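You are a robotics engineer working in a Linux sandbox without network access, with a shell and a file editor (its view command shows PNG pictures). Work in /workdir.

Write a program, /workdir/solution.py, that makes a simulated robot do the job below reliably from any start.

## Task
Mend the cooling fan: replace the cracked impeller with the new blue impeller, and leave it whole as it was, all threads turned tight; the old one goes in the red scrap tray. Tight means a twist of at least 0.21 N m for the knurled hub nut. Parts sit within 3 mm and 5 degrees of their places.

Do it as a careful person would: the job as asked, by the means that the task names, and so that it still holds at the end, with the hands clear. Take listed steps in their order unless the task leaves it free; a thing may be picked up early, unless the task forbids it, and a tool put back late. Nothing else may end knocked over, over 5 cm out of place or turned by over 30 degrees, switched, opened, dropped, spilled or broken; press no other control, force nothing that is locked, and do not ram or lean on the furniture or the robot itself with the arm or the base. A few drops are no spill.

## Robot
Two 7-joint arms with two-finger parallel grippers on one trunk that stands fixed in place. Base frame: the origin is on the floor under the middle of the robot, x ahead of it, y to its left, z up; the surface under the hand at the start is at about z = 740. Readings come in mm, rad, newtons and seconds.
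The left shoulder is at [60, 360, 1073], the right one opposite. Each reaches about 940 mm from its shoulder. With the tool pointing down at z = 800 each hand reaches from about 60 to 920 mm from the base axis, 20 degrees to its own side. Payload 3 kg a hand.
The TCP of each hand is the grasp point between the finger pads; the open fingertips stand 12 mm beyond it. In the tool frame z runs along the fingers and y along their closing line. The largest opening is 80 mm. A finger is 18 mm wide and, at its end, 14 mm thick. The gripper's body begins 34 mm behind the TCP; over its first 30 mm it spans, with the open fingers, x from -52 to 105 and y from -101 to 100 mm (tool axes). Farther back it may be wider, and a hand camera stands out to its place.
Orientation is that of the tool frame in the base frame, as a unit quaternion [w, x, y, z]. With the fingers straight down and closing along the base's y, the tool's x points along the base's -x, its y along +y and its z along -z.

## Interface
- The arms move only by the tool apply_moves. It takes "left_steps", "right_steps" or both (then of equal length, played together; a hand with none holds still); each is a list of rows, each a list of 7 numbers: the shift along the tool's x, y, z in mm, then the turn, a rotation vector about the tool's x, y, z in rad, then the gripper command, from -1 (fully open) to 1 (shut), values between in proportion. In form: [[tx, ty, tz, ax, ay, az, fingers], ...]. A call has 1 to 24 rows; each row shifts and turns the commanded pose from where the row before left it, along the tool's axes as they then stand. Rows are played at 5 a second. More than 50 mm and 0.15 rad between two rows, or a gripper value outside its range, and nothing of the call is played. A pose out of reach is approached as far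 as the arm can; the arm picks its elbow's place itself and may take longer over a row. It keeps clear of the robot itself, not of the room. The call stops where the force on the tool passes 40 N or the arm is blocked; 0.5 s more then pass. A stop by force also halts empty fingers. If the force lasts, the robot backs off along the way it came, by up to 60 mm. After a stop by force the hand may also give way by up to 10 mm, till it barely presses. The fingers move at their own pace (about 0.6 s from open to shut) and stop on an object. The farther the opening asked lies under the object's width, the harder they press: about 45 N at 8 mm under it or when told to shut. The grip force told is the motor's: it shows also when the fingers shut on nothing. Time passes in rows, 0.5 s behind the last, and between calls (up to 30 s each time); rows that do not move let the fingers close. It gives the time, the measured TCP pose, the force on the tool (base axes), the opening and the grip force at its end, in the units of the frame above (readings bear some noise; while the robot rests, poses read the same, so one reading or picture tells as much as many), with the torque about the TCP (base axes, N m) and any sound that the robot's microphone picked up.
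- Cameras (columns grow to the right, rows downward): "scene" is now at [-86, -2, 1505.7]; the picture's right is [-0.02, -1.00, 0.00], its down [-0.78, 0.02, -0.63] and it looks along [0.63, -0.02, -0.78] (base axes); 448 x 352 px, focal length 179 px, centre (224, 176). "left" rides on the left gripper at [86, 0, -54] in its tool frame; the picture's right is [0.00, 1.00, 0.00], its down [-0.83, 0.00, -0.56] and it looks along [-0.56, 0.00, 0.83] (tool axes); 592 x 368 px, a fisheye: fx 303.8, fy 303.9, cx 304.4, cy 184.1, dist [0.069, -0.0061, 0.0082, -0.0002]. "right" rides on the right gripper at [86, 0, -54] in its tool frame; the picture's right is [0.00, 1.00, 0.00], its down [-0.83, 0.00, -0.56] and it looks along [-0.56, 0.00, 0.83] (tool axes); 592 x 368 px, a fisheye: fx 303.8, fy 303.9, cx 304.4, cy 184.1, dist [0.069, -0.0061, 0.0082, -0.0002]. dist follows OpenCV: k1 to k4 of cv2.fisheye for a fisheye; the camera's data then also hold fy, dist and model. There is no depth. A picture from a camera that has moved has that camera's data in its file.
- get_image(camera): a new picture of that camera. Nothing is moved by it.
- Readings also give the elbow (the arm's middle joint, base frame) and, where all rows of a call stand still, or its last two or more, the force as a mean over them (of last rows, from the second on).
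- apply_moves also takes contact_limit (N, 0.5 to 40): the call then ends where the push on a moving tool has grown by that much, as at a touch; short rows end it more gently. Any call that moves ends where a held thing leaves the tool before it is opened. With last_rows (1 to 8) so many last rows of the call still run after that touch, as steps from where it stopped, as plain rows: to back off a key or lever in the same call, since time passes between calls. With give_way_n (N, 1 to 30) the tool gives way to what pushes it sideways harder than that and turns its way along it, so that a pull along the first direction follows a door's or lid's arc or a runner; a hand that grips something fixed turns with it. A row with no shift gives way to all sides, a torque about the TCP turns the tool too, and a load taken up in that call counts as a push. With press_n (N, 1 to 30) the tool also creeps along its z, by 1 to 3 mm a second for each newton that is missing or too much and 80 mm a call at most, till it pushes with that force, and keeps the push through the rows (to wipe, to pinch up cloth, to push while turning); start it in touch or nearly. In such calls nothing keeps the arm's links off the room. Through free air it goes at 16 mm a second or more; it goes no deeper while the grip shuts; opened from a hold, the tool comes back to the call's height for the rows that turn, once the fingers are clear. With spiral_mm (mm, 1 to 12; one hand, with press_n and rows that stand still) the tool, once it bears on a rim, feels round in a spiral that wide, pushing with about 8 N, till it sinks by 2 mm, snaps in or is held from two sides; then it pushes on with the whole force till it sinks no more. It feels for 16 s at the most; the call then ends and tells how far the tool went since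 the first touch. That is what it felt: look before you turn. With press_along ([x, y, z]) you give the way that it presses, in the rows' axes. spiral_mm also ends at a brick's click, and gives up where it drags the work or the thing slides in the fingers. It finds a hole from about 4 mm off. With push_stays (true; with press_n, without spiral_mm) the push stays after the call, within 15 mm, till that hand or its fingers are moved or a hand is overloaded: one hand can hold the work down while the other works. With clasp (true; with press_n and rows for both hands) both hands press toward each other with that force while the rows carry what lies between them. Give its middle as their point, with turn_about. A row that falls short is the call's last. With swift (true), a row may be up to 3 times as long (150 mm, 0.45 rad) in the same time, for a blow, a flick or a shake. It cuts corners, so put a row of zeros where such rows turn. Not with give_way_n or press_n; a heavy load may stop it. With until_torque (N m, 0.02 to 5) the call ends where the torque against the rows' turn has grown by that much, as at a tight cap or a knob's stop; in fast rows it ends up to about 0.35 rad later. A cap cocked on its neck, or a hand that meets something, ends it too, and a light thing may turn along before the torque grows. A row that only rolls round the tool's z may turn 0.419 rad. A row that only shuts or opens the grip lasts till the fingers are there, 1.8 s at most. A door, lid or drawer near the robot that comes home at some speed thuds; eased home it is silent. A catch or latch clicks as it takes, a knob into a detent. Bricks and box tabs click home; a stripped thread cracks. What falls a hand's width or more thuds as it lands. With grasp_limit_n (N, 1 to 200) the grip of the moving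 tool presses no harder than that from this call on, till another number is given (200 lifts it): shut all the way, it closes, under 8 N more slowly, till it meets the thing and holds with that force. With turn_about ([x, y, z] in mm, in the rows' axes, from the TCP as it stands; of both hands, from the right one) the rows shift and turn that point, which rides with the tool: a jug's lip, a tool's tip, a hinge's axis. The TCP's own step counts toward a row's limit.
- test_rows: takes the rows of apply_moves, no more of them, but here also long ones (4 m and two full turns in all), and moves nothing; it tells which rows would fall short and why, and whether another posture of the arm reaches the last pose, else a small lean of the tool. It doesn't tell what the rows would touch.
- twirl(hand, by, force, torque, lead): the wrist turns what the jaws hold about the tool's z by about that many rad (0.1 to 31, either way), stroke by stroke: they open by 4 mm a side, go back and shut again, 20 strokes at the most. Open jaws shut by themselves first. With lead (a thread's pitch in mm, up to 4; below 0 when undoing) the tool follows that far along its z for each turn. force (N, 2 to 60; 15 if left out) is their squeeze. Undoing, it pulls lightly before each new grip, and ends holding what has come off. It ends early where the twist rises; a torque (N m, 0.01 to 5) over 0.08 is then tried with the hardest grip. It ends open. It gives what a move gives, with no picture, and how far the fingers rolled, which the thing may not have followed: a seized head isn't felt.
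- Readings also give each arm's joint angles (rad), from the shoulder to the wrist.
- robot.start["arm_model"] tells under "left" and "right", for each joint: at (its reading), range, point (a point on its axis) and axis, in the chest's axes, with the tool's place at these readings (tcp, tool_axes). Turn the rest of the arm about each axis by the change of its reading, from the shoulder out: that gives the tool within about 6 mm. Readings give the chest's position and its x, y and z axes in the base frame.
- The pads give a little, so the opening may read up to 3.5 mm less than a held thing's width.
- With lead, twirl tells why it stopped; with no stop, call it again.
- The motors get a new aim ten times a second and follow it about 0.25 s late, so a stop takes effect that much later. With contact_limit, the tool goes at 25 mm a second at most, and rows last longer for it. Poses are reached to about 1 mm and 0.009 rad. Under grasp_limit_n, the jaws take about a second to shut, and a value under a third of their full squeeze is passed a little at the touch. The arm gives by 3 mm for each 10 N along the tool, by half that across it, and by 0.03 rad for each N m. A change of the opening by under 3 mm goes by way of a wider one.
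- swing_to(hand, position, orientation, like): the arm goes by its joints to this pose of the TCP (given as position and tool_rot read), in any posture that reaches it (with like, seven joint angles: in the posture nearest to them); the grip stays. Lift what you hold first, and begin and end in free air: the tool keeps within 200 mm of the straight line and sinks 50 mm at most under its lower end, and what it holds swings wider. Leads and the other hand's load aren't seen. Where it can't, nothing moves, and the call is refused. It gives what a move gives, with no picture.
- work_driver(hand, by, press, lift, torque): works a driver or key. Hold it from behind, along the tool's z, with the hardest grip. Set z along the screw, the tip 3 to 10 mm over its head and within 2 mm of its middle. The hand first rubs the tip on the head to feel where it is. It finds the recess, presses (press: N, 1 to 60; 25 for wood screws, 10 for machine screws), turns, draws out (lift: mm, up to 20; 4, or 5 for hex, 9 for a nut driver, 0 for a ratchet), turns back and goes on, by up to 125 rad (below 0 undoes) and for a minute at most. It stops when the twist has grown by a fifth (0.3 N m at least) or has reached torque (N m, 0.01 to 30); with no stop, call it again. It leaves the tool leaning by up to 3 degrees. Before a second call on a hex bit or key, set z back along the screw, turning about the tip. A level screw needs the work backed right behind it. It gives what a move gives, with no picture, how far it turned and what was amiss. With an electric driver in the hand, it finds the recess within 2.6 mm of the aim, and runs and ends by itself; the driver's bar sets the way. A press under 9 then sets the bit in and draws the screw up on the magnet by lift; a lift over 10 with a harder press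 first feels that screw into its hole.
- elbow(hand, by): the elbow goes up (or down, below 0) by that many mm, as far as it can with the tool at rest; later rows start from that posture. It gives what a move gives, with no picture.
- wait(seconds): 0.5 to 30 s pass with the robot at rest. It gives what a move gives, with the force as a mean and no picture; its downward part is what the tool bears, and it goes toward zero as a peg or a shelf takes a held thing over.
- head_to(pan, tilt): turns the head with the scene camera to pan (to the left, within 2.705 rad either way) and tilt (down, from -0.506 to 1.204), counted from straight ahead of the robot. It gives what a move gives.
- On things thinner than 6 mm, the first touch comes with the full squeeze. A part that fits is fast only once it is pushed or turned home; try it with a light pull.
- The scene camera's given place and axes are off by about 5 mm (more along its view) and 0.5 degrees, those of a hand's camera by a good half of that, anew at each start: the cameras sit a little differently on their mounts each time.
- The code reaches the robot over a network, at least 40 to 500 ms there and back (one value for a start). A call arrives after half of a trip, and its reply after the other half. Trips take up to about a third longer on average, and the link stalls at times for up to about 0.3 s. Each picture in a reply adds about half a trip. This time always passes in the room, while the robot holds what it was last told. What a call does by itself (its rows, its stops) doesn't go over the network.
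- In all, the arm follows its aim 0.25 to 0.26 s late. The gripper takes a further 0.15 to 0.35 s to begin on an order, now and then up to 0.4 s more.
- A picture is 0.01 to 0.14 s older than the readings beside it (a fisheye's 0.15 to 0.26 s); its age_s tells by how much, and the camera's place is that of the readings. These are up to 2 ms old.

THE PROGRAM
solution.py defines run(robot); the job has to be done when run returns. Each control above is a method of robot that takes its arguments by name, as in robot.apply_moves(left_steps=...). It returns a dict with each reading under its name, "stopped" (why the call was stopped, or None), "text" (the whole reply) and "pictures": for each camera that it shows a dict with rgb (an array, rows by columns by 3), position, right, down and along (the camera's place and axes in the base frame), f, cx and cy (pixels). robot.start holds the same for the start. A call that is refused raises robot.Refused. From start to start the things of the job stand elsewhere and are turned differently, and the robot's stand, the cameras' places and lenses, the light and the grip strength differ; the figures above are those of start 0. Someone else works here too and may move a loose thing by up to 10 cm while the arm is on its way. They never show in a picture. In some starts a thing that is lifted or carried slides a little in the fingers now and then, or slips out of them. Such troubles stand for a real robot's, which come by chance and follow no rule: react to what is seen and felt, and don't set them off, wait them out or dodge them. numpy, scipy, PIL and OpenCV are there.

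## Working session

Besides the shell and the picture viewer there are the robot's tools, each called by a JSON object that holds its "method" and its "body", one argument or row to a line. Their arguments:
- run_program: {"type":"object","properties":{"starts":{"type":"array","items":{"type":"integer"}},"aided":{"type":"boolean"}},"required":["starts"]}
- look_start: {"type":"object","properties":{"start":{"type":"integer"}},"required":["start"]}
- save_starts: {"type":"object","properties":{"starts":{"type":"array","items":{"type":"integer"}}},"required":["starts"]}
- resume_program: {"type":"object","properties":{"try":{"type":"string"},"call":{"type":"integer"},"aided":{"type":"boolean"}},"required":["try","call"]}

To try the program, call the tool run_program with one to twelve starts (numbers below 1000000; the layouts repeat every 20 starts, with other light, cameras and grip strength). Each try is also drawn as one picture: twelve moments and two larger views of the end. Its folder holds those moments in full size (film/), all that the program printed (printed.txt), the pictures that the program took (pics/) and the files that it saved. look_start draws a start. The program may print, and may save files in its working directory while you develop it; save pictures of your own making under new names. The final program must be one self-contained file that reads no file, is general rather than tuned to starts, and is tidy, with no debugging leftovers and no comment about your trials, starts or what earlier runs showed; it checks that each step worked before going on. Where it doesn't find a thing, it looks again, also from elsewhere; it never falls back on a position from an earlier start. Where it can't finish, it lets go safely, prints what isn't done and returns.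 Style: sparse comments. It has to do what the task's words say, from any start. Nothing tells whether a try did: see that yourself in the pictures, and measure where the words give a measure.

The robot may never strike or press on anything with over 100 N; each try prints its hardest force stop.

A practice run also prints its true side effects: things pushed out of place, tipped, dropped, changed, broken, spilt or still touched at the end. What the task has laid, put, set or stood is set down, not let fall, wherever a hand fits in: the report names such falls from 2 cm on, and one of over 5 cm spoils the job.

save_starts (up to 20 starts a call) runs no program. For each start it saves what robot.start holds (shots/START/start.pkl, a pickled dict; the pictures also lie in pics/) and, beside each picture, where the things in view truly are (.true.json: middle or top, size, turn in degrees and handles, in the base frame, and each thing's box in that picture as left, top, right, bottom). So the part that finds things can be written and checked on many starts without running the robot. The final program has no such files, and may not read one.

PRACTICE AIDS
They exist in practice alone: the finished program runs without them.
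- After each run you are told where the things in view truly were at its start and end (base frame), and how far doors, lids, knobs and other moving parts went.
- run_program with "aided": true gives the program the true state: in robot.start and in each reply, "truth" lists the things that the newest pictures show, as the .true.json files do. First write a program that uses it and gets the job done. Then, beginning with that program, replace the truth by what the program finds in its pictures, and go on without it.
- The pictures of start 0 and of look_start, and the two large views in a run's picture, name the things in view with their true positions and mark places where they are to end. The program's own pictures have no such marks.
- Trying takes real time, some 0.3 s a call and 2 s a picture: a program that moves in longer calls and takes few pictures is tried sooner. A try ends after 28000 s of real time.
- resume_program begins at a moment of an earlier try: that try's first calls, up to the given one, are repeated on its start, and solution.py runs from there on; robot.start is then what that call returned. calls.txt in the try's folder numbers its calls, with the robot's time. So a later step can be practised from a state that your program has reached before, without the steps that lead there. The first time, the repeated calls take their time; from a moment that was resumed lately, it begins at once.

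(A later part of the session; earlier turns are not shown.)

```bash
cd /workdir && ls && wc -l src/*.py && cat mk.sh && cat src/job.py
```

```text
__pycache__
base.py
cam.py
data.py
e1.py
e10.py
e11.py
e12.py
e13.py
e14.py
e15.py
e2.py
e3.py
e4.py
e5.py
e6.py
e7.py
e8.py
e9.py
fallback_candidate.py
g1.py
g2.py
g3.py
g4.py
g5.py
g6.py
g7.py
g8.py
geo1.py
geo2.py
geo3.py
geo4.py
geo5.py
kin.py
lib.py
mk.sh
mont.py
mounts.pkl
mounts2.pkl
mounts3.pkl
nutcrops.py
pics
runs
shots
solution.py
src
src_027
start0
sub.py
t1.py
t2.py
t3.py
t_brass.py
t_ov.py
t_sight.py
t_sight2.py
v
  146 src/aided.py
  157 src/arm.py
   60 src/dev.py
   36 src/drops.py
    2 src/gauge.py
   75 src/head.py
   38 src/inject.py
  629 src/job.py
  132 src/motion.py
  132 src/motion_old.py
  154 src/parts.py
  143 src/vision.py
   16 src/x1.py
   21 src/x2.py
   10 src/x3.py
   36 src/x4.py
   28 src/x5.py
   29 src/x6.py
   21 src/x7.py
 1865 total
#!/bin/bash
cd /workdir/src
if [ "$1" = final ]; then cat head.py vision.py parts.py arm.py job.py | grep -v '#dbg$' > ../solution.py
else cat head.py vision.py parts.py arm.py job.py dev.py $1 > ../solution.py; fi
python -m py_compile ../solution.py && wc -l ../solution.py


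class Job:
    def __init__(self, robot):
        self.robot = robot
        self.arms = [Arm(robot, "left"), Arm(robot, "right")]
        self.housing, self.guard, self.nut, self.tray = make_housing(), make_guard(), Nut(), make_tray()
        self.old, self.new = make_impeller("cracked impeller", BEIGE), make_impeller("blue impeller", BLUE)
        self.guard.fast = self.nut.fast = True
        self.bad_spots, self.tried_sides = [], []
        self.table_hue, self.bare, self.vacated = None, False, None

    # Looking

    def overview(self):
        reply = self.robot.get_image(camera="scene")
        record(None, reply, "scene")  #dbg
        picture = reply["pictures"]["scene"]
        return View(picture, picture["position"], np.zeros(6))

    def nearest(self, *places):
        return min(self.arms, key=lambda arm: arm.stretch(places).max())

    def hand_for(self, part):
        return min(self.arms, key=lambda arm: (not arm.calibrated, arm.stretch(part.xy)))

    def call(self, arm):
        for other in self.arms:
            if other is not arm:
                other.retire()
        arm.rise(865)

    def find(self, arm, part):
        """Finds a part with a hand's camera, and ends above it."""
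        self.call(arm)
        for attempt in range(7):
            expected = part.xy
            arm.reach(at(arm.near(expected - (20, 0)), max(min(part.z, SHAFT_TIP) + part.height + 100, 865)), 0.0)
            view = arm.look()
            if not (part.hunt(view, 110) if part.stray else part.locate(view, 120) or part.width and part.locate(view, 80, 8)):
                if part is self.nut:
                    part.stray = True
                    break
                self.seek(arm, part, attempt)
            elif apart(part.xy, expected) < 25:
                return
        raise Trouble("the %s isn't to be found" % part.name)

    def seek(self, arm, part, attempt):
        """Looks from higher up, and each time from another side."""
        yaw = (0.0, 1.0, -1.0)[attempt % 3]
        arm.reach(at(arm.near(part.xy - 130 * heading(yaw)), 1030 if part.period else 950), yaw)
        view = arm.look()
        if not part.locate(view, 260) and part.width and part.hunt(view, 200):
            part.stray = True

    def sight_nut(self):
        """Finds out how the dropped nut lies; tells which hand is over it, if it was found."""
        nut, z, heights = self.nut, 880, [960, 1040]
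        for _ in range(5):
            arm, aim, views = self.hand_for(nut), nut.xy, []
            self.call(arm)
            for swing in sorted((-2, 0, 2), reverse=arm.yaw > arm.mid_yaw(aim)):
                yaw = arm.mid_yaw(aim) + swing
                arm.reach(at(arm.near(aim - 20 * heading(yaw)), z), yaw)
                views.append(arm.look())
            found = nut.sight(views, z - 680)
            if found and z == 880 and apart(nut.xy, aim) < 40:
                return arm
            if not (found or heights):
                break
            z = 880 if found else heights.pop(0)

    def calibrate(self, arm, part):
        """Works out how the hand's camera really sits, from views all round a part whose height is known."""
        z = part.z
        self.find(arm, part)
        views = []
        for side, above in ((1.8, 100), (1.8, 30), (-0.3, 30), (-0.3, 100), (-2.4, 100), (-2.4, 30)):
            yaw = arm.mid_yaw(part.xy) + arm.side * side
            arm.reach(at(part.xy - 20 * (above > 50) * heading(yaw), z + part.height + above), yaw)
            views.append(arm.look())
        nominal, pose = arm.mount.copy(), level(part.xy, z, part.pose[5])
        pose, _ = fit([views[0], *views[3:5]], part.outline, pose, [15, 15, 0, 0, 0, 0], (25, 12, 6), True)
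        pose, share = fit(views, part.shape, pose, [15, 15, 0, 0, 0, 0.2], (8, 4, 3, 2), True)
        dbg("calibrated", arm.name, arm.mount - nominal, share, np.degrees([part.pose[5], pose[5]]))  #dbg
        if share < 0.6:
            arm.mount[:], part.pose[2] = nominal, z
            raise Trouble("the views of the %s don't agree" % part.name)
        part.pose, part.stray, arm.calibrated = pose, False, True

    def map_table(self, view):
        """Notes where the table is bare. What the grey arms hide stays as it was last seen."""
        rgb = cv2.GaussianBlur(view.sample(view.project(GRID)), None, 1.2)
        hue = rgb / (rgb.sum(-1, keepdims=True) + 1)
        if self.table_hue is None:
            self.table_hue = np.median(hue[(apart(GRID, self.guard.xy) < 220) & (rgb[..., 1] > rgb[..., 0])], axis=0)
        unlike = np.linalg.norm(hue - self.table_hue, axis=-1)
        self.bare = (unlike < 0.03) | (self.bare & (unlike < 0.12))

    def free_spot(self, part, arms):
        """Bare table in reach of these arms, with room for the hand beside the fan."""
        self.map_table(self.overview())
        site = self.housing.xy if self.vacated is None else self.vacated
        bare, from_fan = self.bare.copy(), apart(GRID, site)
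        for other in {self.housing, self.guard, self.nut, self.old, self.new} - {part}:
            bare &= apart(GRID, other.xy) > other.radius + 10
        for spot in self.bad_spots:
            bare &= apart(GRID, spot) > 30
        room = 5 * cv2.distanceTransform(np.pad(bare, 1).astype(np.uint8), cv2.DIST_L2, 5)[1:-1, 1:-1]
        stretch = np.max([arm.stretch(GRID) for arm in arms], axis=0)
        lack = np.max([part.radius + 35 - room, 225 - from_fan, stretch - REACH + 80, 350 - GRID[..., 0],
                       *(340 - arm.stretch(GRID) for arm in arms),
                       *(400 * (-arm.side * arm.bearing(GRID) - 0.9) for arm in arms)], axis=0)
        cost = (20 * np.maximum(lack, 0) + 2 * np.maximum(90 - room, 0) + from_fan + 0.3 * stretch
                + np.maximum(GRID[..., 0] - site[0] + 60, 0))
        best = np.unravel_index(cost.argmin(), cost.shape)
        dbg("spot", part.name, GRID[best], lack[best], room[best])  #dbg
        if lack[best] > 25:
            raise Trouble("there is no room for the " + part.name)
        return GRID[best][:2]

    def on_shaft(self, part):
        return apart(part.xy, self.housing.xy) < 6

    def sits(self, part, z):
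        return self.on_shaft(part) and abs(part.z - z) < 2 and part.lean < 0.06

    # Handling

    def neighbour(self):
        """The part that leaves the hand little room at the nut, if any."""
        for part, margin in ((self.housing, 130), (self.guard, 30), (self.new, 30), (self.tray, 10)):
            if apart(part.xy, self.nut.middle) < part.radius + margin:
                return part

    def stance(self, arm, part):
        """The hand's yaw and pitch for a part as it lies."""
        yaw, pitch = np.arctan2(-part.pose[3], part.pose[4]), min(part.lean, 0.75)
        beside = part is self.nut and self.neighbour()
        if beside:
            # The fingers close along the neighbour's edge, and the hand leans away from the housing's rim.
            yaw, gap = np.arctan2(*(part.middle[:2] - beside.xy)[::-1]), apart(part.middle, beside.xy) - 80
            pitch = min(10 / gap, 0.4) if beside is self.housing and gap > 10 else 0.0
        elif not 0.12 < part.lean < 2.7:
            return 0.0, 0.0
        middle = arm.mid_yaw(part.xy)
        swing = wrap(yaw - middle)
        if abs(swing) < 2.5:
            return middle + swing, pitch
        return middle + wrap(swing, np.pi), -min(pitch, 0.35 if part is self.nut else 0.75)

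    def grasp(self, arm, part, yaw, pitch=0.0):
        def grip():
            return part.middle + (part.grip - part.height / 2) * back

        back, tumbled = -pointing_down(yaw, pitch)[:, 2], part is self.nut and part.stray
        arm.open(part.width + (8 if tumbled else 12 if part is self.nut else 18))
        for _ in range(4):
            aim = part.xy
            arm.reach(grip() + max(28, SHAFT_TIP + 18 - grip()[2]) * back, yaw, pitch, within=0.7)
            if not (tumbled or part is self.housing or part.locate(arm.look(), 24, 4, 0.45)):
                raise Trouble("the %s isn't under the hand" % part.name)
            if apart(part.xy, aim) < 1:
                break
        touched = arm.go(grip(), yaw, pitch, step=4, contact_limit=3)
        arm.shut()
        dbg("  grasp", part.name, touched, arm.place - grip(), arm.width, np.degrees([yaw, pitch]))  #dbg
        if not (arm.fits(part.width) or tumbled and arm.width > 9):
            part.stray = not part.fast
            raise Trouble("the fingers missed the " + part.name)
        arm.hold(part)

    def lift(self, arm):
        arm.play([[*arm.axes[2] * 4, 0, 0, 0]] * 2 + [[0] * 6] * 2)
        part = arm.load
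        dbg("  weight", arm.force)  #dbg
        if arm.force[2] < -4 and part is not self.housing:
            arm.shift(-8 * UP, 2)
            part.fast = self.on_shaft(part)
            arm.open(part.width + 18)
            raise Trouble("the %s is stuck" % part.name)
        part.fast = False
        arm.rise(arm.place[2] + CARRY + part.radius * np.sin(part.lean) - part.z, 10)
        if abs(arm.pitch) > 0.1:
            arm.reach(arm.place)
        self.check_hold(arm)

    def check_hold(self, arm):
        """Measures the held part anew, since it may have slid."""
        view = arm.look()
        part = arm.load
        if (part.period or part.lean < 0.6) and part.locate(view, 0, 8, 0.35):
            arm.hold(part)
        dbg("  hold", part.name, arm.offset, np.degrees(part.pose[3:]))  #dbg
        return view

    def put_down(self, arm, floor):
        part = arm.load
        arm.lower(part.z - floor - 16, step=5) or arm.lower(26)
        dbg("  put", part.name, arm.load.z - floor)  #dbg
        if arm.load.middle[2] > floor + part.height / 2 + 14:
            self.bad_spots.append(part.xy)
            raise Trouble("something is in the way under the " + part.name)
        part.pose, part.stray = level(part.xy, floor, part.pose[5]), False
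        arm.open(part.width + 18)
        arm.rise(865)

    def park(self, arm, arms=None):
        spot = self.free_spot(arm.load, arms or [arm])
        arm.carry(spot, CARRY, np.clip(arm.yaw, arm.mid_yaw(spot) - 1.5, arm.mid_yaw(spot) + 1.5))
        self.put_down(arm, TABLE)

    def pick(self, arm, part, goal=None):
        if not arm.calibrated:
            self.calibrate(arm, part)
        if goal:
            self.find(arm, goal)
        self.find(arm, part)
        self.grasp(arm, part, *self.stance(arm, part))
        self.lift(arm)

    def set_aside(self, part):
        """Sees to it that a part that has gone astray lies flat on the table, clear of the fan."""
        if part.stray and part is self.nut:
            self.right_nut()
        elif part.stray:
            arm = self.hand_for(part)
            self.find(arm, part)
            if part.z > TABLE + 6 or apart(part.xy, self.housing.xy) < 100 or self.stance(arm, part)[1]:
                self.pick(arm, part)
                self.park(arm)
            part.pose, part.stray = level(part.xy, TABLE, part.pose[5]), False

    def right_nut(self):
        """Gets the dropped nut out into the open, then tips or turns it over until it stands on its collar."""
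        nut, fan = self.nut, self.housing
        for _ in range(6):
            if self.vacated is not None and apart(nut.xy, self.vacated) > 140:
                self.move_fan()
            arm = self.sight_nut()
            inside = apart(nut.middle, fan.xy) < 70 and nut.middle[2] < SHAFT_TIP - 8
            if not arm or inside and nut.middle[2] < IMPELLER_SEAT + 10:
                if not arm and self.vacated is not None:
                    self.move_fan()
                    raise Trouble("the nut isn't to be found")
                nut.pose = level(fan.xy, TABLE)
                self.move_fan()
                continue
            in_the_open = nut.middle[2] < TABLE + 18 and not self.neighbour() and self.vacated is None
            if in_the_open and nut.lean < 0.12:
                nut.pose, nut.stray = level(nut.xy, TABLE), False
                return
            if inside:
                radius = apart(nut.middle, fan.xy)
                nut.pose[:2] += (nut.middle[:2] - fan.xy) * (np.clip(radius, 40, 55) / radius - 1)
            self.grasp(arm, nut, *self.stance(arm, nut))
            self.lift(arm)
            if in_the_open and nut.lean > 2.7:
                self.park(self.hand_over(arm), self.arms)
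            else:
                self.park(arm)
            nut.stray = True
        raise Trouble("the nut doesn't stand upright")

    def move_fan(self):
        """Carries the fan by its shaft off a nut that has fallen through it, or back to its place."""
        fan, site = self.housing, self.vacated
        arm = self.nearest(fan.xy if site is None else site)
        self.pick(arm, fan)
        if site is None:
            self.vacated = fan.xy
            self.park(arm)
        else:
            arm.carry(site, CARRY, arm.yaw - fan.pose[5])
            self.put_down(arm, TABLE)
            self.vacated = None

    def hand_over(self, giver):
        """The other hand takes the nut from the far side; tells which hand has it then."""
        taker, nut = self.arms[self.arms[0] is giver], self.nut
        taker.open(60)
        for arm, gap in ((giver, 0), (taker, 80)):
            arm.reach(MEETING + (0, gap * arm.side, 0), -arm.side * np.pi / 2, -np.pi / 2)
            arm.play(arm.rolls(arm.yaw + np.pi / 4))
            dbg("  meeting", arm.name, arm.place, arm.axes[:, 2], arm.axes[:, 1], arm.joints)  #dbg
        for gap in (40, 30, 7.5):
            touched = taker.shift(nut.middle - gap * taker.axes[:, 2] - taker.place, 5, contact_limit=3)
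            dbg("  taker", touched, taker.place - nut.middle, taker.force)  #dbg
        record(taker, self.robot.get_image(camera=taker.name), taker.name)  #dbg
        taker.shut()
        dbg("  taken", taker.width, taker.force)  #dbg
        if taker.fits(nut.width):
            taker.hold(nut)
        else:
            giver, taker = taker, giver
        giver.open(60)
        giver.shift(-80 * giver.axes[:, 2])
        giver.retire()
        return taker

    def fetch(self, part, goal):
        """Lifts a part with a hand that also reaches the goal; if none does, it goes by way of the table."""
        self.set_aside(part)
        arm = self.nearest(part.xy, goal.xy)
        if arm.stretch([part.xy, goal.xy]).max() > REACH:
            arm = self.nearest(part.xy)
            self.pick(arm, part)
            self.park(arm, self.arms)
            arm = self.nearest(goal.xy)
        self.pick(arm, part, goal)
        return arm

    def offer(self, arm, mark, z, yaw):
        """Holds the carried part exactly over the shaft, whose place a mark on the fan shows."""
        part = arm.load
        arm.carry(self.housing.xy, CARRY, yaw())
        for _ in range(5):
            arm.carry(self.housing.xy, z, yaw(), within=0.4)
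            self.follow(mark, self.check_hold(arm))
            dbg("  offer", part.pose[:2] - self.housing.xy, np.degrees(yaw() - arm.yaw))  #dbg
            if apart(part.xy, self.housing.xy) < 0.5 and abs(yaw() - arm.yaw) < 0.025:
                break

    def follow(self, mark, view):
        """Keeps track of the fan, which creeps on the table."""
        mark.pose[:2] = self.housing.xy
        if not mark.locate(view, 12, enough=0.33):
            raise Trouble("the fan isn't where it was")
        self.housing.pose[:2] = mark.xy

    def yaw_for(self, arm, spin):
        """A yaw within the wrist's range that gives the held part this spin, or one that looks alike."""
        part, middle = arm.load, arm.mid_yaw(self.housing.xy)
        swing = wrap(arm.yaw + spin - part.pose[5] - middle)
        return middle + (swing if abs(swing) < 2 else wrap(swing, part.period))

    def recover(self):
        """Sets down whatever is held and takes the hands away."""
        for arm in self.arms:
            try:
                if arm.load:
                    self.lift(arm)
                    part = arm.load
                    self.park(arm)
                    part.stray = True
            except (Trouble, self.robot.Refused):
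                if arm.load:
                    height, arm.load = arm.load.z - TABLE, None
                    arm.lower(height + 10, step=4)
            if arm.fingers > 0.9:
                arm.open(min(arm.width + 18, 80))
            arm.retire()

    # The steps

    def survey(self):
        for arm in self.arms:
            arm.retire()
        view, places = self.overview(), lattice(8, 330, 560, 0) + (570, 0, 0)
        for part, z in ((self.tray, TABLE), (self.new, TABLE), (self.guard, GUARD_SEAT)):
            part.pose = best_match(view, part.outline, level((0, 0), z), places, part.spins[::6], 9)
            places = places[apart(places, part.xy) > 130]
        self.map_table(view)
        for arm in sorted(self.arms, key=lambda arm: -arm.stretch(self.guard.xy)):
            if not arm.calibrated and arm.stretch(self.guard.xy) < REACH:
                self.calibrate(arm, self.guard)
        if not any(arm.calibrated for arm in self.arms):
            raise Trouble("the fan isn't within reach")
        self.guard_spin = self.guard.pose[5]
        self.housing.pose = level(self.guard.xy, TABLE)
        self.old.pose = level(self.guard.xy, IMPELLER_SEAT)
        self.nut.pose = level(self.guard.xy, NUT_SEAT)

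    def remove_guard(self):
        if self.guard.fast:
            arm = self.nearest(self.guard.xy)
            self.find(arm, self.guard)
            self.unclip(arm)
            self.lift(arm)
            self.park(arm)
        self.set_aside(self.guard)

    def free_side(self, helper):
        """The direction, from the fan, in which the helping hand has room."""
        def merit(angle):
            body = [self.guard.xy + out * heading(angle) + aside * heading(angle + np.pi / 2)
                    for out in (130, 180) for aside in range(-100, 101, 20)]
            gaps = [apart(body, part.xy).min() - part.radius for part in (self.new, self.tray)]
            tried = sum(abs(angle - other) < 0.1 for other in self.tried_sides)
            return min(*gaps, 35) - 10 * abs(angle - np.pi - 0.26 * helper.side) - 12 * tried

        self.tried_sides.append(max(np.pi + helper.side * np.radians(np.arange(-15, 31, 5)), key=merit))
        dbg("holder at", helper.name, np.degrees(self.tried_sides[-1]), merit(self.tried_sides[-1]) + 12)  #dbg
        return self.tried_sides[-1]

    def unclip(self, arm):
        """One hand pulls the guard while the other holds the housing down by its foot."""
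        helper, guard = self.arms[self.arms[0] is arm], self.guard
        angle = self.free_side(helper)
        self.grasp(arm, guard, angle - np.pi * (1 + arm.side))
        fan = self.housing.pose[:2] = guard.xy

        def beside(out, up, aside=0):
            place = at(fan + out * heading(angle) + (0, aside * helper.side), TABLE + up)
            return place, angle - np.pi * (1 + helper.side), np.radians(48)

        helper.shut()
        way = []
        try:
            for pose in (beside(170, 120, 200), beside(160, 70), beside(130, 55)):
                way.append(pose)
                helper.reach(*pose)
            for _ in range(4):
                helper.go(*beside(104, 20), contact_limit=4)
                helper.go(*beside(100, 17), contact_limit=4)
                touched = helper.go(*beside(84, 17), 2, contact_limit=3)
                dbg("  holder", touched, apart(helper.place, fan), helper.place[2], helper.joints)  #dbg
                if not touched or apart(helper.place, fan) > 99:
                    raise Trouble("the housing's foot is out of reach")
                arm.rest()
                arm.shift(13 * UP, 14)
                dbg("  unclip", arm.place[2], arm.force, arm.width, arm.heard)  #dbg
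                if arm.force[2] > -4:
                    guard.fast = False
                    return
                arm.lower(16, 7)
                helper.rest()
            raise Trouble("the guard doesn't come off")
        finally:
            helper.rest()
            for pose in way[::-1]:
                helper.go(*pose)
            helper.retire()

    def regrip(self, arm, impeller, yaw):
        """Lets go of the nut on the shaft, rolls to a yaw and stands round it again."""
        nut = self.nut
        arm.load, arm.fingers = None, -0.1
        arm.play([[0] * 6, [0, 0, -6, 0, 0, 0]] + arm.rolls(yaw))
        view = arm.look()
        self.follow(impeller, view)
        pose = best_match(view, nut.shape, level(self.housing.xy, NUT_SEAT + 5), lattice(1, 0, 0, 8), [0], 2)
        nut.pose, share = fit([view], nut.shape, pose, [0.1, 0.1, 5, 0, 0, 0], (6, 3, 3))
        seen(nut, view, nut.pose, share, -1)  #dbg
        if share < 0.4:
            nut.fast, nut.stray = False, True
            raise Trouble("the nut isn't on the shaft")
        arm.reach(at(self.housing.xy, max(nut.z + 13, NUT_SEAT + 18)), yaw, within=0.7)

    def stroke(self, arm, yaw, **options):
        arm.fingers = 1.0
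        stopped = arm.play([[0] * 6] + arm.rolls(yaw, 0.36), press_n=5, give_way_n=2, grasp_limit_n=25, **options)
        dbg("  stroke", self.nut.z, stopped, arm.place, arm.width, arm.twist, np.degrees(arm.yaw - yaw))  #dbg
        if not arm.fits(self.nut.width):
            raise Trouble("the fingers lost the nut")
        return stopped

    def hover(self, arm, impeller, swing):
        """Brings the open hand over the nut on the shaft; tells the middle of the wrist's range there."""
        self.find(arm, self.housing)
        impeller.pose[:2] = self.housing.xy
        self.find(arm, impeller)
        middle = arm.mid_yaw(self.housing.xy)
        arm.open(44)
        arm.reach(at(self.housing.xy, SHAFT_TIP + 28), middle + swing)
        return middle

    def remove_nut(self):
        arm, nut = self.nearest(self.housing.xy), self.nut
        if nut.fast:
            middle = self.hover(arm, self.old, -2.35)
            self.rotor_spin = self.old.pose[5]
            for _ in range(16):
                self.regrip(arm, self.old, middle - 2.35)
                self.stroke(arm, middle + 2.35)
                depth = arm.place[2] - nut.z
                if nut.z > NUT_SEAT + 6 and not arm.held_fast():
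                    break
            else:
                raise Trouble("the nut doesn't come off")
            arm.shut()
            nut.pose, nut.fast = level(arm.place, arm.place[2] - depth + 1), False
            arm.hold(nut)
            self.lift(arm)
            self.park(arm)
        self.set_aside(nut)

    def scrap_impeller(self):
        old, tray = self.old, self.tray
        arm = self.fetch(old, tray)
        arm.carry(tray.xy, CARRY, 0.0)
        self.check_hold(arm)
        self.put_down(arm, TRAY_FLOOR)
        self.find(arm, tray)
        if not old.locate(arm.look(), 40, 8) or apart(old.xy, tray.xy) > 25 or old.z > TRAY_FLOOR + 5:
            old.stray = True
            raise Trouble("the cracked impeller doesn't lie in the tray")

    def fit_impeller(self):
        new = self.new
        arm = self.fetch(new, self.housing)
        for _ in range(3):
            self.offer(arm, self.housing, SHAFT_TIP + 12, lambda: self.yaw_for(arm, self.rotor_spin))
            arm.lower(new.z - IMPELLER_SEAT + 9)
            if arm.load.z > SHAFT_TIP - 15:
                dbg("  spiral", new.z)  #dbg
                arm.rest(2, press_n=4, spiral_mm=4)
                arm.lower(arm.load.z - IMPELLER_SEAT + 9)
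            dbg("  seated", arm.load.z)  #dbg
            if arm.load.z < IMPELLER_SEAT + 9:
                break
            self.lift(arm)
        else:
            raise Trouble("the blue impeller doesn't go onto the shaft")
        arm.open(new.width + 18)
        arm.rise(890)
        view = arm.look()
        if not (self.housing.locate(view, 12) and new.locate(view, 4, 8) and self.sits(new, IMPELLER_SEAT)):
            raise Trouble("the blue impeller doesn't sit on the shaft")
        new.pose, new.stray = level(new.xy, IMPELLER_SEAT, new.pose[5]), False

    def start_nut(self):
        nut = self.nut
        arm = self.fetch(nut, self.housing)
        middle = arm.mid_yaw(self.housing.xy)
        for attempt in range(3):
            self.offer(arm, self.new, SHAFT_TIP + 12, lambda: middle + 2.35)
            self.rotor_spin = self.new.pose[5]
            arm.lower(nut.z - SHAFT_TIP + 14)
            dbg("  nut touch", arm.load.z)  #dbg
            if attempt:
                arm.rest(2, press_n=4, spiral_mm=3)
            self.stroke(arm, middle - 2.35, until_torque=0.12)
            if arm.held_fast():
                nut.fast = True
                return arm, middle
            arm.shut()
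            self.lift(arm)
        raise Trouble("the nut doesn't take the thread")

    def tighten(self, arm, yaw):
        """Turns the nut on in small steps; tells the greatest twist, as a mean of three, since the pads chatter."""
        self.regrip(arm, self.new, yaw)
        arm.shut()
        arm.rest(2, press_n=10)
        twists, greatest = [0.0, 0.0], 0.0
        while greatest < 0.3 and len(twists) < 30 and arm.place[2] > NUT_SEAT + 15:
            arm.play([[0, 0, 0, 0, 0, 0.025], [0] * 6], press_n=10)
            twists.append(arm.twist)
            greatest = max(greatest, np.mean(twists[-3:]))
            gauge(arm, yaw)  #dbg
        dbg("  tighten", self.nut.z, arm.place, np.degrees(yaw - arm.yaw), greatest, twists)  #dbg
        return greatest

    def fit_nut(self):
        nut = self.nut
        if nut.fast:
            arm = self.nearest(self.housing.xy)
            middle = self.hover(arm, self.new, 2.35)
        else:
            arm, middle = self.start_nut()
        for _ in range(16):
            self.regrip(arm, self.new, middle + 2.35)
            if self.stroke(arm, middle - 2.35, until_torque=0.12) and nut.z < NUT_SEAT + 2:
                break
        else:
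            raise Trouble("the nut doesn't go home")
        twist = 0.0
        for attempt in range(3):
            if twist < 0.28:
                twist = max(twist, self.tighten(arm, middle + 0.3 * attempt))
        arm.open(44)
        arm.rise(870)
        if twist < 0.24:
            raise Trouble("the nut isn't tight")
        self.follow(self.new, arm.look())
        nut.pose = level(self.housing.xy, NUT_SEAT)

    def fit_guard(self):
        guard = self.guard
        if guard.fast:
            self.remove_guard()
        arm = self.fetch(guard, self.housing)
        spin = self.guard_spin + wrap(self.new.pose[5] - self.rotor_spin, self.new.period)
        self.offer(arm, self.nut, GUARD_SEAT + 28, lambda: self.yaw_for(arm, spin))
        for limit in (6, 12, 20):
            arm.lower(arm.load.z - GUARD_SEAT + 10, limit)
            dbg("  guard down", arm.load.z, arm.heard)  #dbg
            if arm.held_fast():
                break
        else:
            raise Trouble("the guard doesn't clip on")
        guard.fast = True
        arm.open(guard.width + 18)
        arm.rise(910)
        if not (guard.locate(arm.look(), 4, 8) and self.sits(guard, GUARD_SEAT)):
            raise Trouble("the guard doesn't sit on the housing")
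        arm.retire()


def run(robot):
    job = Job(robot)
    steps = [("find the fan", job.survey),
             ("take the guard off", job.remove_guard),
             ("undo the hub nut", job.remove_nut),
             ("put the cracked impeller in the tray", job.scrap_impeller),
             ("put the blue impeller on the shaft", job.fit_impeller),
             ("screw the hub nut tight", job.fit_nut),
             ("clip the guard on", job.fit_guard)]
    setbacks = 0
    while steps and setbacks < 8:
        try:
            if setbacks:
                job.recover()
            phase(job, steps[0][0])  #dbg
            steps[0][1]()
            steps.pop(0)
            setbacks = 0
        except (Trouble, robot.Refused) as trouble:
            print("While trying to %s: %s" % (steps[0][0], trouble))
            mishap(job)  #dbg
            setbacks += 1
    if steps:
        print("Not done: " + ", ".join(name for name, _ in steps))
        with contextlib.suppress(Trouble, robot.Refused):
            job.recover()
    else:
        print("The fan is mended.")
```

```bash
cd /workdir && cat src/head.py src/arm.py
```

```text
import contextlib

import cv2
import numpy as np
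from scipy.ndimage import gaussian_filter1d, map_coordinates
from scipy.optimize import least_squares, minimize
from scipy.spatial.transform import Rotation

UP = np.array([0.0, 0.0, 1.0])
REACH = 775.0
MEETING = np.array([450.0, 0.0, 960.0])
ELBOW_UP = [-0.1, -0.25, -0.15, 2.65, 0.0, 0.7, -0.2]

# Heights of the parts' undersides.
TABLE = 740.0
TRAY_FLOOR = TABLE + 4
IMPELLER_SEAT = TABLE + 16
NUT_SEAT = TABLE + 48
GUARD_SEAT = TABLE + 49
SHAFT_TIP = TABLE + 59
CARRY = TABLE + 82
GRID = np.stack([*np.mgrid[200:900:5, -550:550:5], np.full((140, 220), TABLE)], -1)


class Trouble(Exception):
    pass


def turn(*vector):
    return Rotation.from_rotvec(vector).as_matrix()


def pointing_down(yaw, pitch=0.0):
    return turn(0, 0, yaw) @ turn(0, pitch, 0) @ np.diag([-1.0, 1.0, -1.0])


def wrap(angle, period=2 * np.pi):
    return (angle + period / 2) % period - period / 2


def heading(angle):
    return np.array([np.cos(angle), np.sin(angle)])


def at(xy, z):
    return np.array([xy[0], xy[1], z], float)


def apart(one, other):
    return np.linalg.norm(np.asarray(one)[..., :2] - np.asarray(other)[..., :2], axis=-1)


def lattice(step, *spans):
    steps = [np.arange(-(span // step), span // step + 1) * float(step) for span in spans]
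    return np.stack(np.meshgrid(*steps), -1).reshape(-1, 3)


# A pose is x, y, z of the middle of a part's underside, its lean about x and y, and its spin.
def level(xy, z, spin=0.0):
    return np.r_[at(xy, z), 0, 0, spin]


def attitude(pose):
    return turn(pose[3], pose[4], 0) @ turn(0, 0, pose[5])


def placed(pose, points):
    return points @ attitude(pose).T + pose[:3]


def pose_of(place, axes):
    lean = np.cross(UP, axes[:, 2])
    lean *= np.arccos(np.clip(axes[2, 2], -1, 1)) / (np.linalg.norm(lean) + 1e-9)
    spun = turn(*-lean) @ axes
    return np.r_[place, lean[:2], np.arctan2(spun[1, 0], spun[0, 0])]


class Arm:
    def __init__(self, robot, name):
        self.robot, self.name = robot, name
        self.side = 1 if name == "left" else -1
        self.home = at((450, 460 * self.side), 960)
        self.fingers = -1.0
        self.load = None
        self.read(robot.start)
        picture = robot.start["pictures"][name]
        self.mount = np.r_[[picture[key] @ (picture["position"] - self.place) for key in ("right", "down", "along")], 0, 0, 0]
        self.calibrated = False

    def read(self, reply):
        self.reply = reply  #dbg
        w, x, y, z = reply[self.name + "_tool_rot"]
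        self.axes = Rotation.from_quat([x, y, z, w]).as_matrix()
        self.place = np.array(reply[self.name + "_position"], float)
        self.width = reply[self.name + "_grip_width"]
        self.force = np.array(reply.get(self.name + "_mean force", reply[self.name + "_wrist_force"]))
        self.twist = reply[self.name + "_ft_torque"][2]
        self.joints = np.array(reply[self.name + "_joint angles"])
        # The last joint tells which whole turn the yaw is on.
        rough = self.bearing(self.place) + self.side * self.joints[6]
        self.yaw = rough + wrap(np.arctan2(-self.axes[0, 1], self.axes[1, 1]) - rough)
        self.pitch = np.arcsin(np.clip(self.axes[2, 0], -1, 1))

    def bearing(self, point):
        return np.arctan2(point[..., 1] - 360 * self.side, point[..., 0] - 60)

    def stretch(self, points):
        return apart(points, (60, 360 * self.side))

    def near(self, xy):
        """The nearest place over which the hand can point down."""
        shoulder = np.array([60, 360 * self.side])
        return shoulder + (xy - shoulder) * np.clip(self.stretch(xy), 300, REACH + 15) / self.stretch(xy)

    def mid_yaw(self, point):
        """The middle of the wrist's range over a point; it turns 2.5 rad either way from there."""
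        return self.bearing(point) - self.side * np.pi / 4

    def play(self, steps, **options):
        """Plays rows of six numbers; tells whether they were cut short."""
        self.heard = ""
        for first in range(0, len(steps), 24):
            rows = [[float(value) for value in step] + [self.fingers] for step in steps[first:first + 24]]
            before = self.place
            reply = self.robot.apply_moves(**{self.name + "_steps": rows}, **options)
            self.read(reply)
            note(self, options)  #dbg
            self.heard += " ".join(line for line in reply["text"].split("\n") if line.startswith("heard"))
            if self.load:
                self.load.pose = pose_of(self.place + self.axes @ self.offset, self.axes @ self.seating)
            if self.load and (self.width < self.load.width / 3 or "left the tool" in reply["text"]):
                part, self.load = self.load, None
                part.pose[:2] += (before - self.place)[:2] * min(0.5, 70 / (apart(before, self.place) + 1))
                raise Trouble("the %s slipped out of the %s hand" % (part.name, self.name))
            if reply["stopped"] or "out of reach" in reply["text"]:
                return True
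        return False

    def go(self, goal, yaw=None, pitch=0.0, step=40.0, **options):
        yaw = self.yaw if yaw is None else yaw
        shift = goal - self.place
        askew = Rotation.from_matrix(pointing_down(self.yaw, self.pitch).T @ self.axes).as_rotvec()
        swing = np.hypot(yaw - self.yaw, pitch - self.pitch) + np.linalg.norm(askew)
        count = int(max(np.linalg.norm(shift) / step, swing / 0.13)) + 1
        steps, axes = [], self.axes
        for share in np.arange(1, count + 1) / count:
            after = pointing_down(self.yaw + (yaw - self.yaw) * share, self.pitch + (pitch - self.pitch) * share)
            after = after @ turn(*askew * (1 - share))
            steps.append([*(axes.T @ shift / count), *Rotation.from_matrix(axes.T @ after).as_rotvec()])
            axes = after
        return self.play(steps, **options)

    def reach(self, goal, yaw=None, pitch=0.0, within=8.0):
        """A move through free air, repeated until it is as exact as asked."""
        yaw = self.yaw if yaw is None else yaw
        for _ in range(5):
            self.go(goal, yaw, pitch)
            if apart(self.place, goal) < within and abs(self.place[2] - goal[2]) < within + 0.7:
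                return
        if np.linalg.norm(self.place - goal) > 8:
            raise Trouble("the %s hand can't get to %s" % (self.name, goal.round()))

    def shift(self, vector, step=10.0, **options):
        count = int(np.linalg.norm(vector) / step) + 1
        return self.play([[*(self.axes.T @ vector / count), 0, 0, 0]] * count, **options)

    def lower(self, by, limit=3.0, step=2.0):
        """Tells whether it touched something on the way."""
        return self.shift(-by * UP, step, contact_limit=limit)

    def rise(self, z, step=25.0):
        if z > self.place[2] + 1:
            self.shift((z - self.place[2]) * UP, step)

    def rolls(self, yaw, step=0.4):
        count = int(abs(yaw - self.yaw) / step) + 1
        return [[0, 0, 0, 0, 0, (self.yaw - yaw) / count]] * count

    def rest(self, rows=1, **options):
        return self.play([[0] * 6] * rows, **options)

    def open(self, width):
        self.load = None
        self.fingers = 1 - width / 40
        self.rest()

    def shut(self):
        self.fingers = 1.0
        self.rest(grasp_limit_n=200)

    def retire(self):
        if np.linalg.norm(self.place - self.home) > 20:
            self.rise(860)
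            self.go(self.home, 0.0)
            dbg("  home", self.name, self.joints - ELBOW_UP)  #dbg
        if np.abs(self.joints - ELBOW_UP).max() > 0.7:
            self.read(self.robot.swing_to(hand=self.name, position=self.home.tolist(), orientation=[0, 0, 1, 0], like=ELBOW_UP))
            note(self, {})  #dbg

    def look(self):
        self.rest()
        reply = self.robot.get_image(camera=self.name)
        record(self, reply, self.name)  #dbg
        return View(reply["pictures"][self.name], self.place, self.mount)

    def hold(self, part):
        """Notes how the part sits in the fingers."""
        self.load, part.stray = part, True
        self.offset, self.seating = self.axes.T @ (part.pose[:3] - self.place), self.axes.T @ attitude(part.pose)

    def carry(self, xy, z, yaw=None, within=8.0):
        """Brings the held part upright to a place."""
        yaw = self.yaw if yaw is None else yaw
        pitch = np.arctan2(self.seating[0, 2], -self.seating[2, 2])
        pitch = np.clip(pitch, -0.35, 0.6) * (0.04 < abs(pitch) < 2.3)
        self.reach(at(xy, z) - pointing_down(yaw, pitch) @ self.offset, yaw, pitch, within)

    def fits(self, width):
        return abs(self.width - width) < 3

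    def held_fast(self):
        """A light pull, which grows until the thing in the fingers comes along or clearly holds."""
        start = self.place[2]
        for _ in range(14):
            self.play([[0, 0, -1, 0, 0, 0], [0] * 6, [0] * 6])
            dbg("  pull", self.place[2] - start, self.force)  #dbg
            if self.force[2] < -4:
                break
            if self.place[2] > start + 2.5:
                return False
        self.shift(-1.5 * UP)
        return True
```

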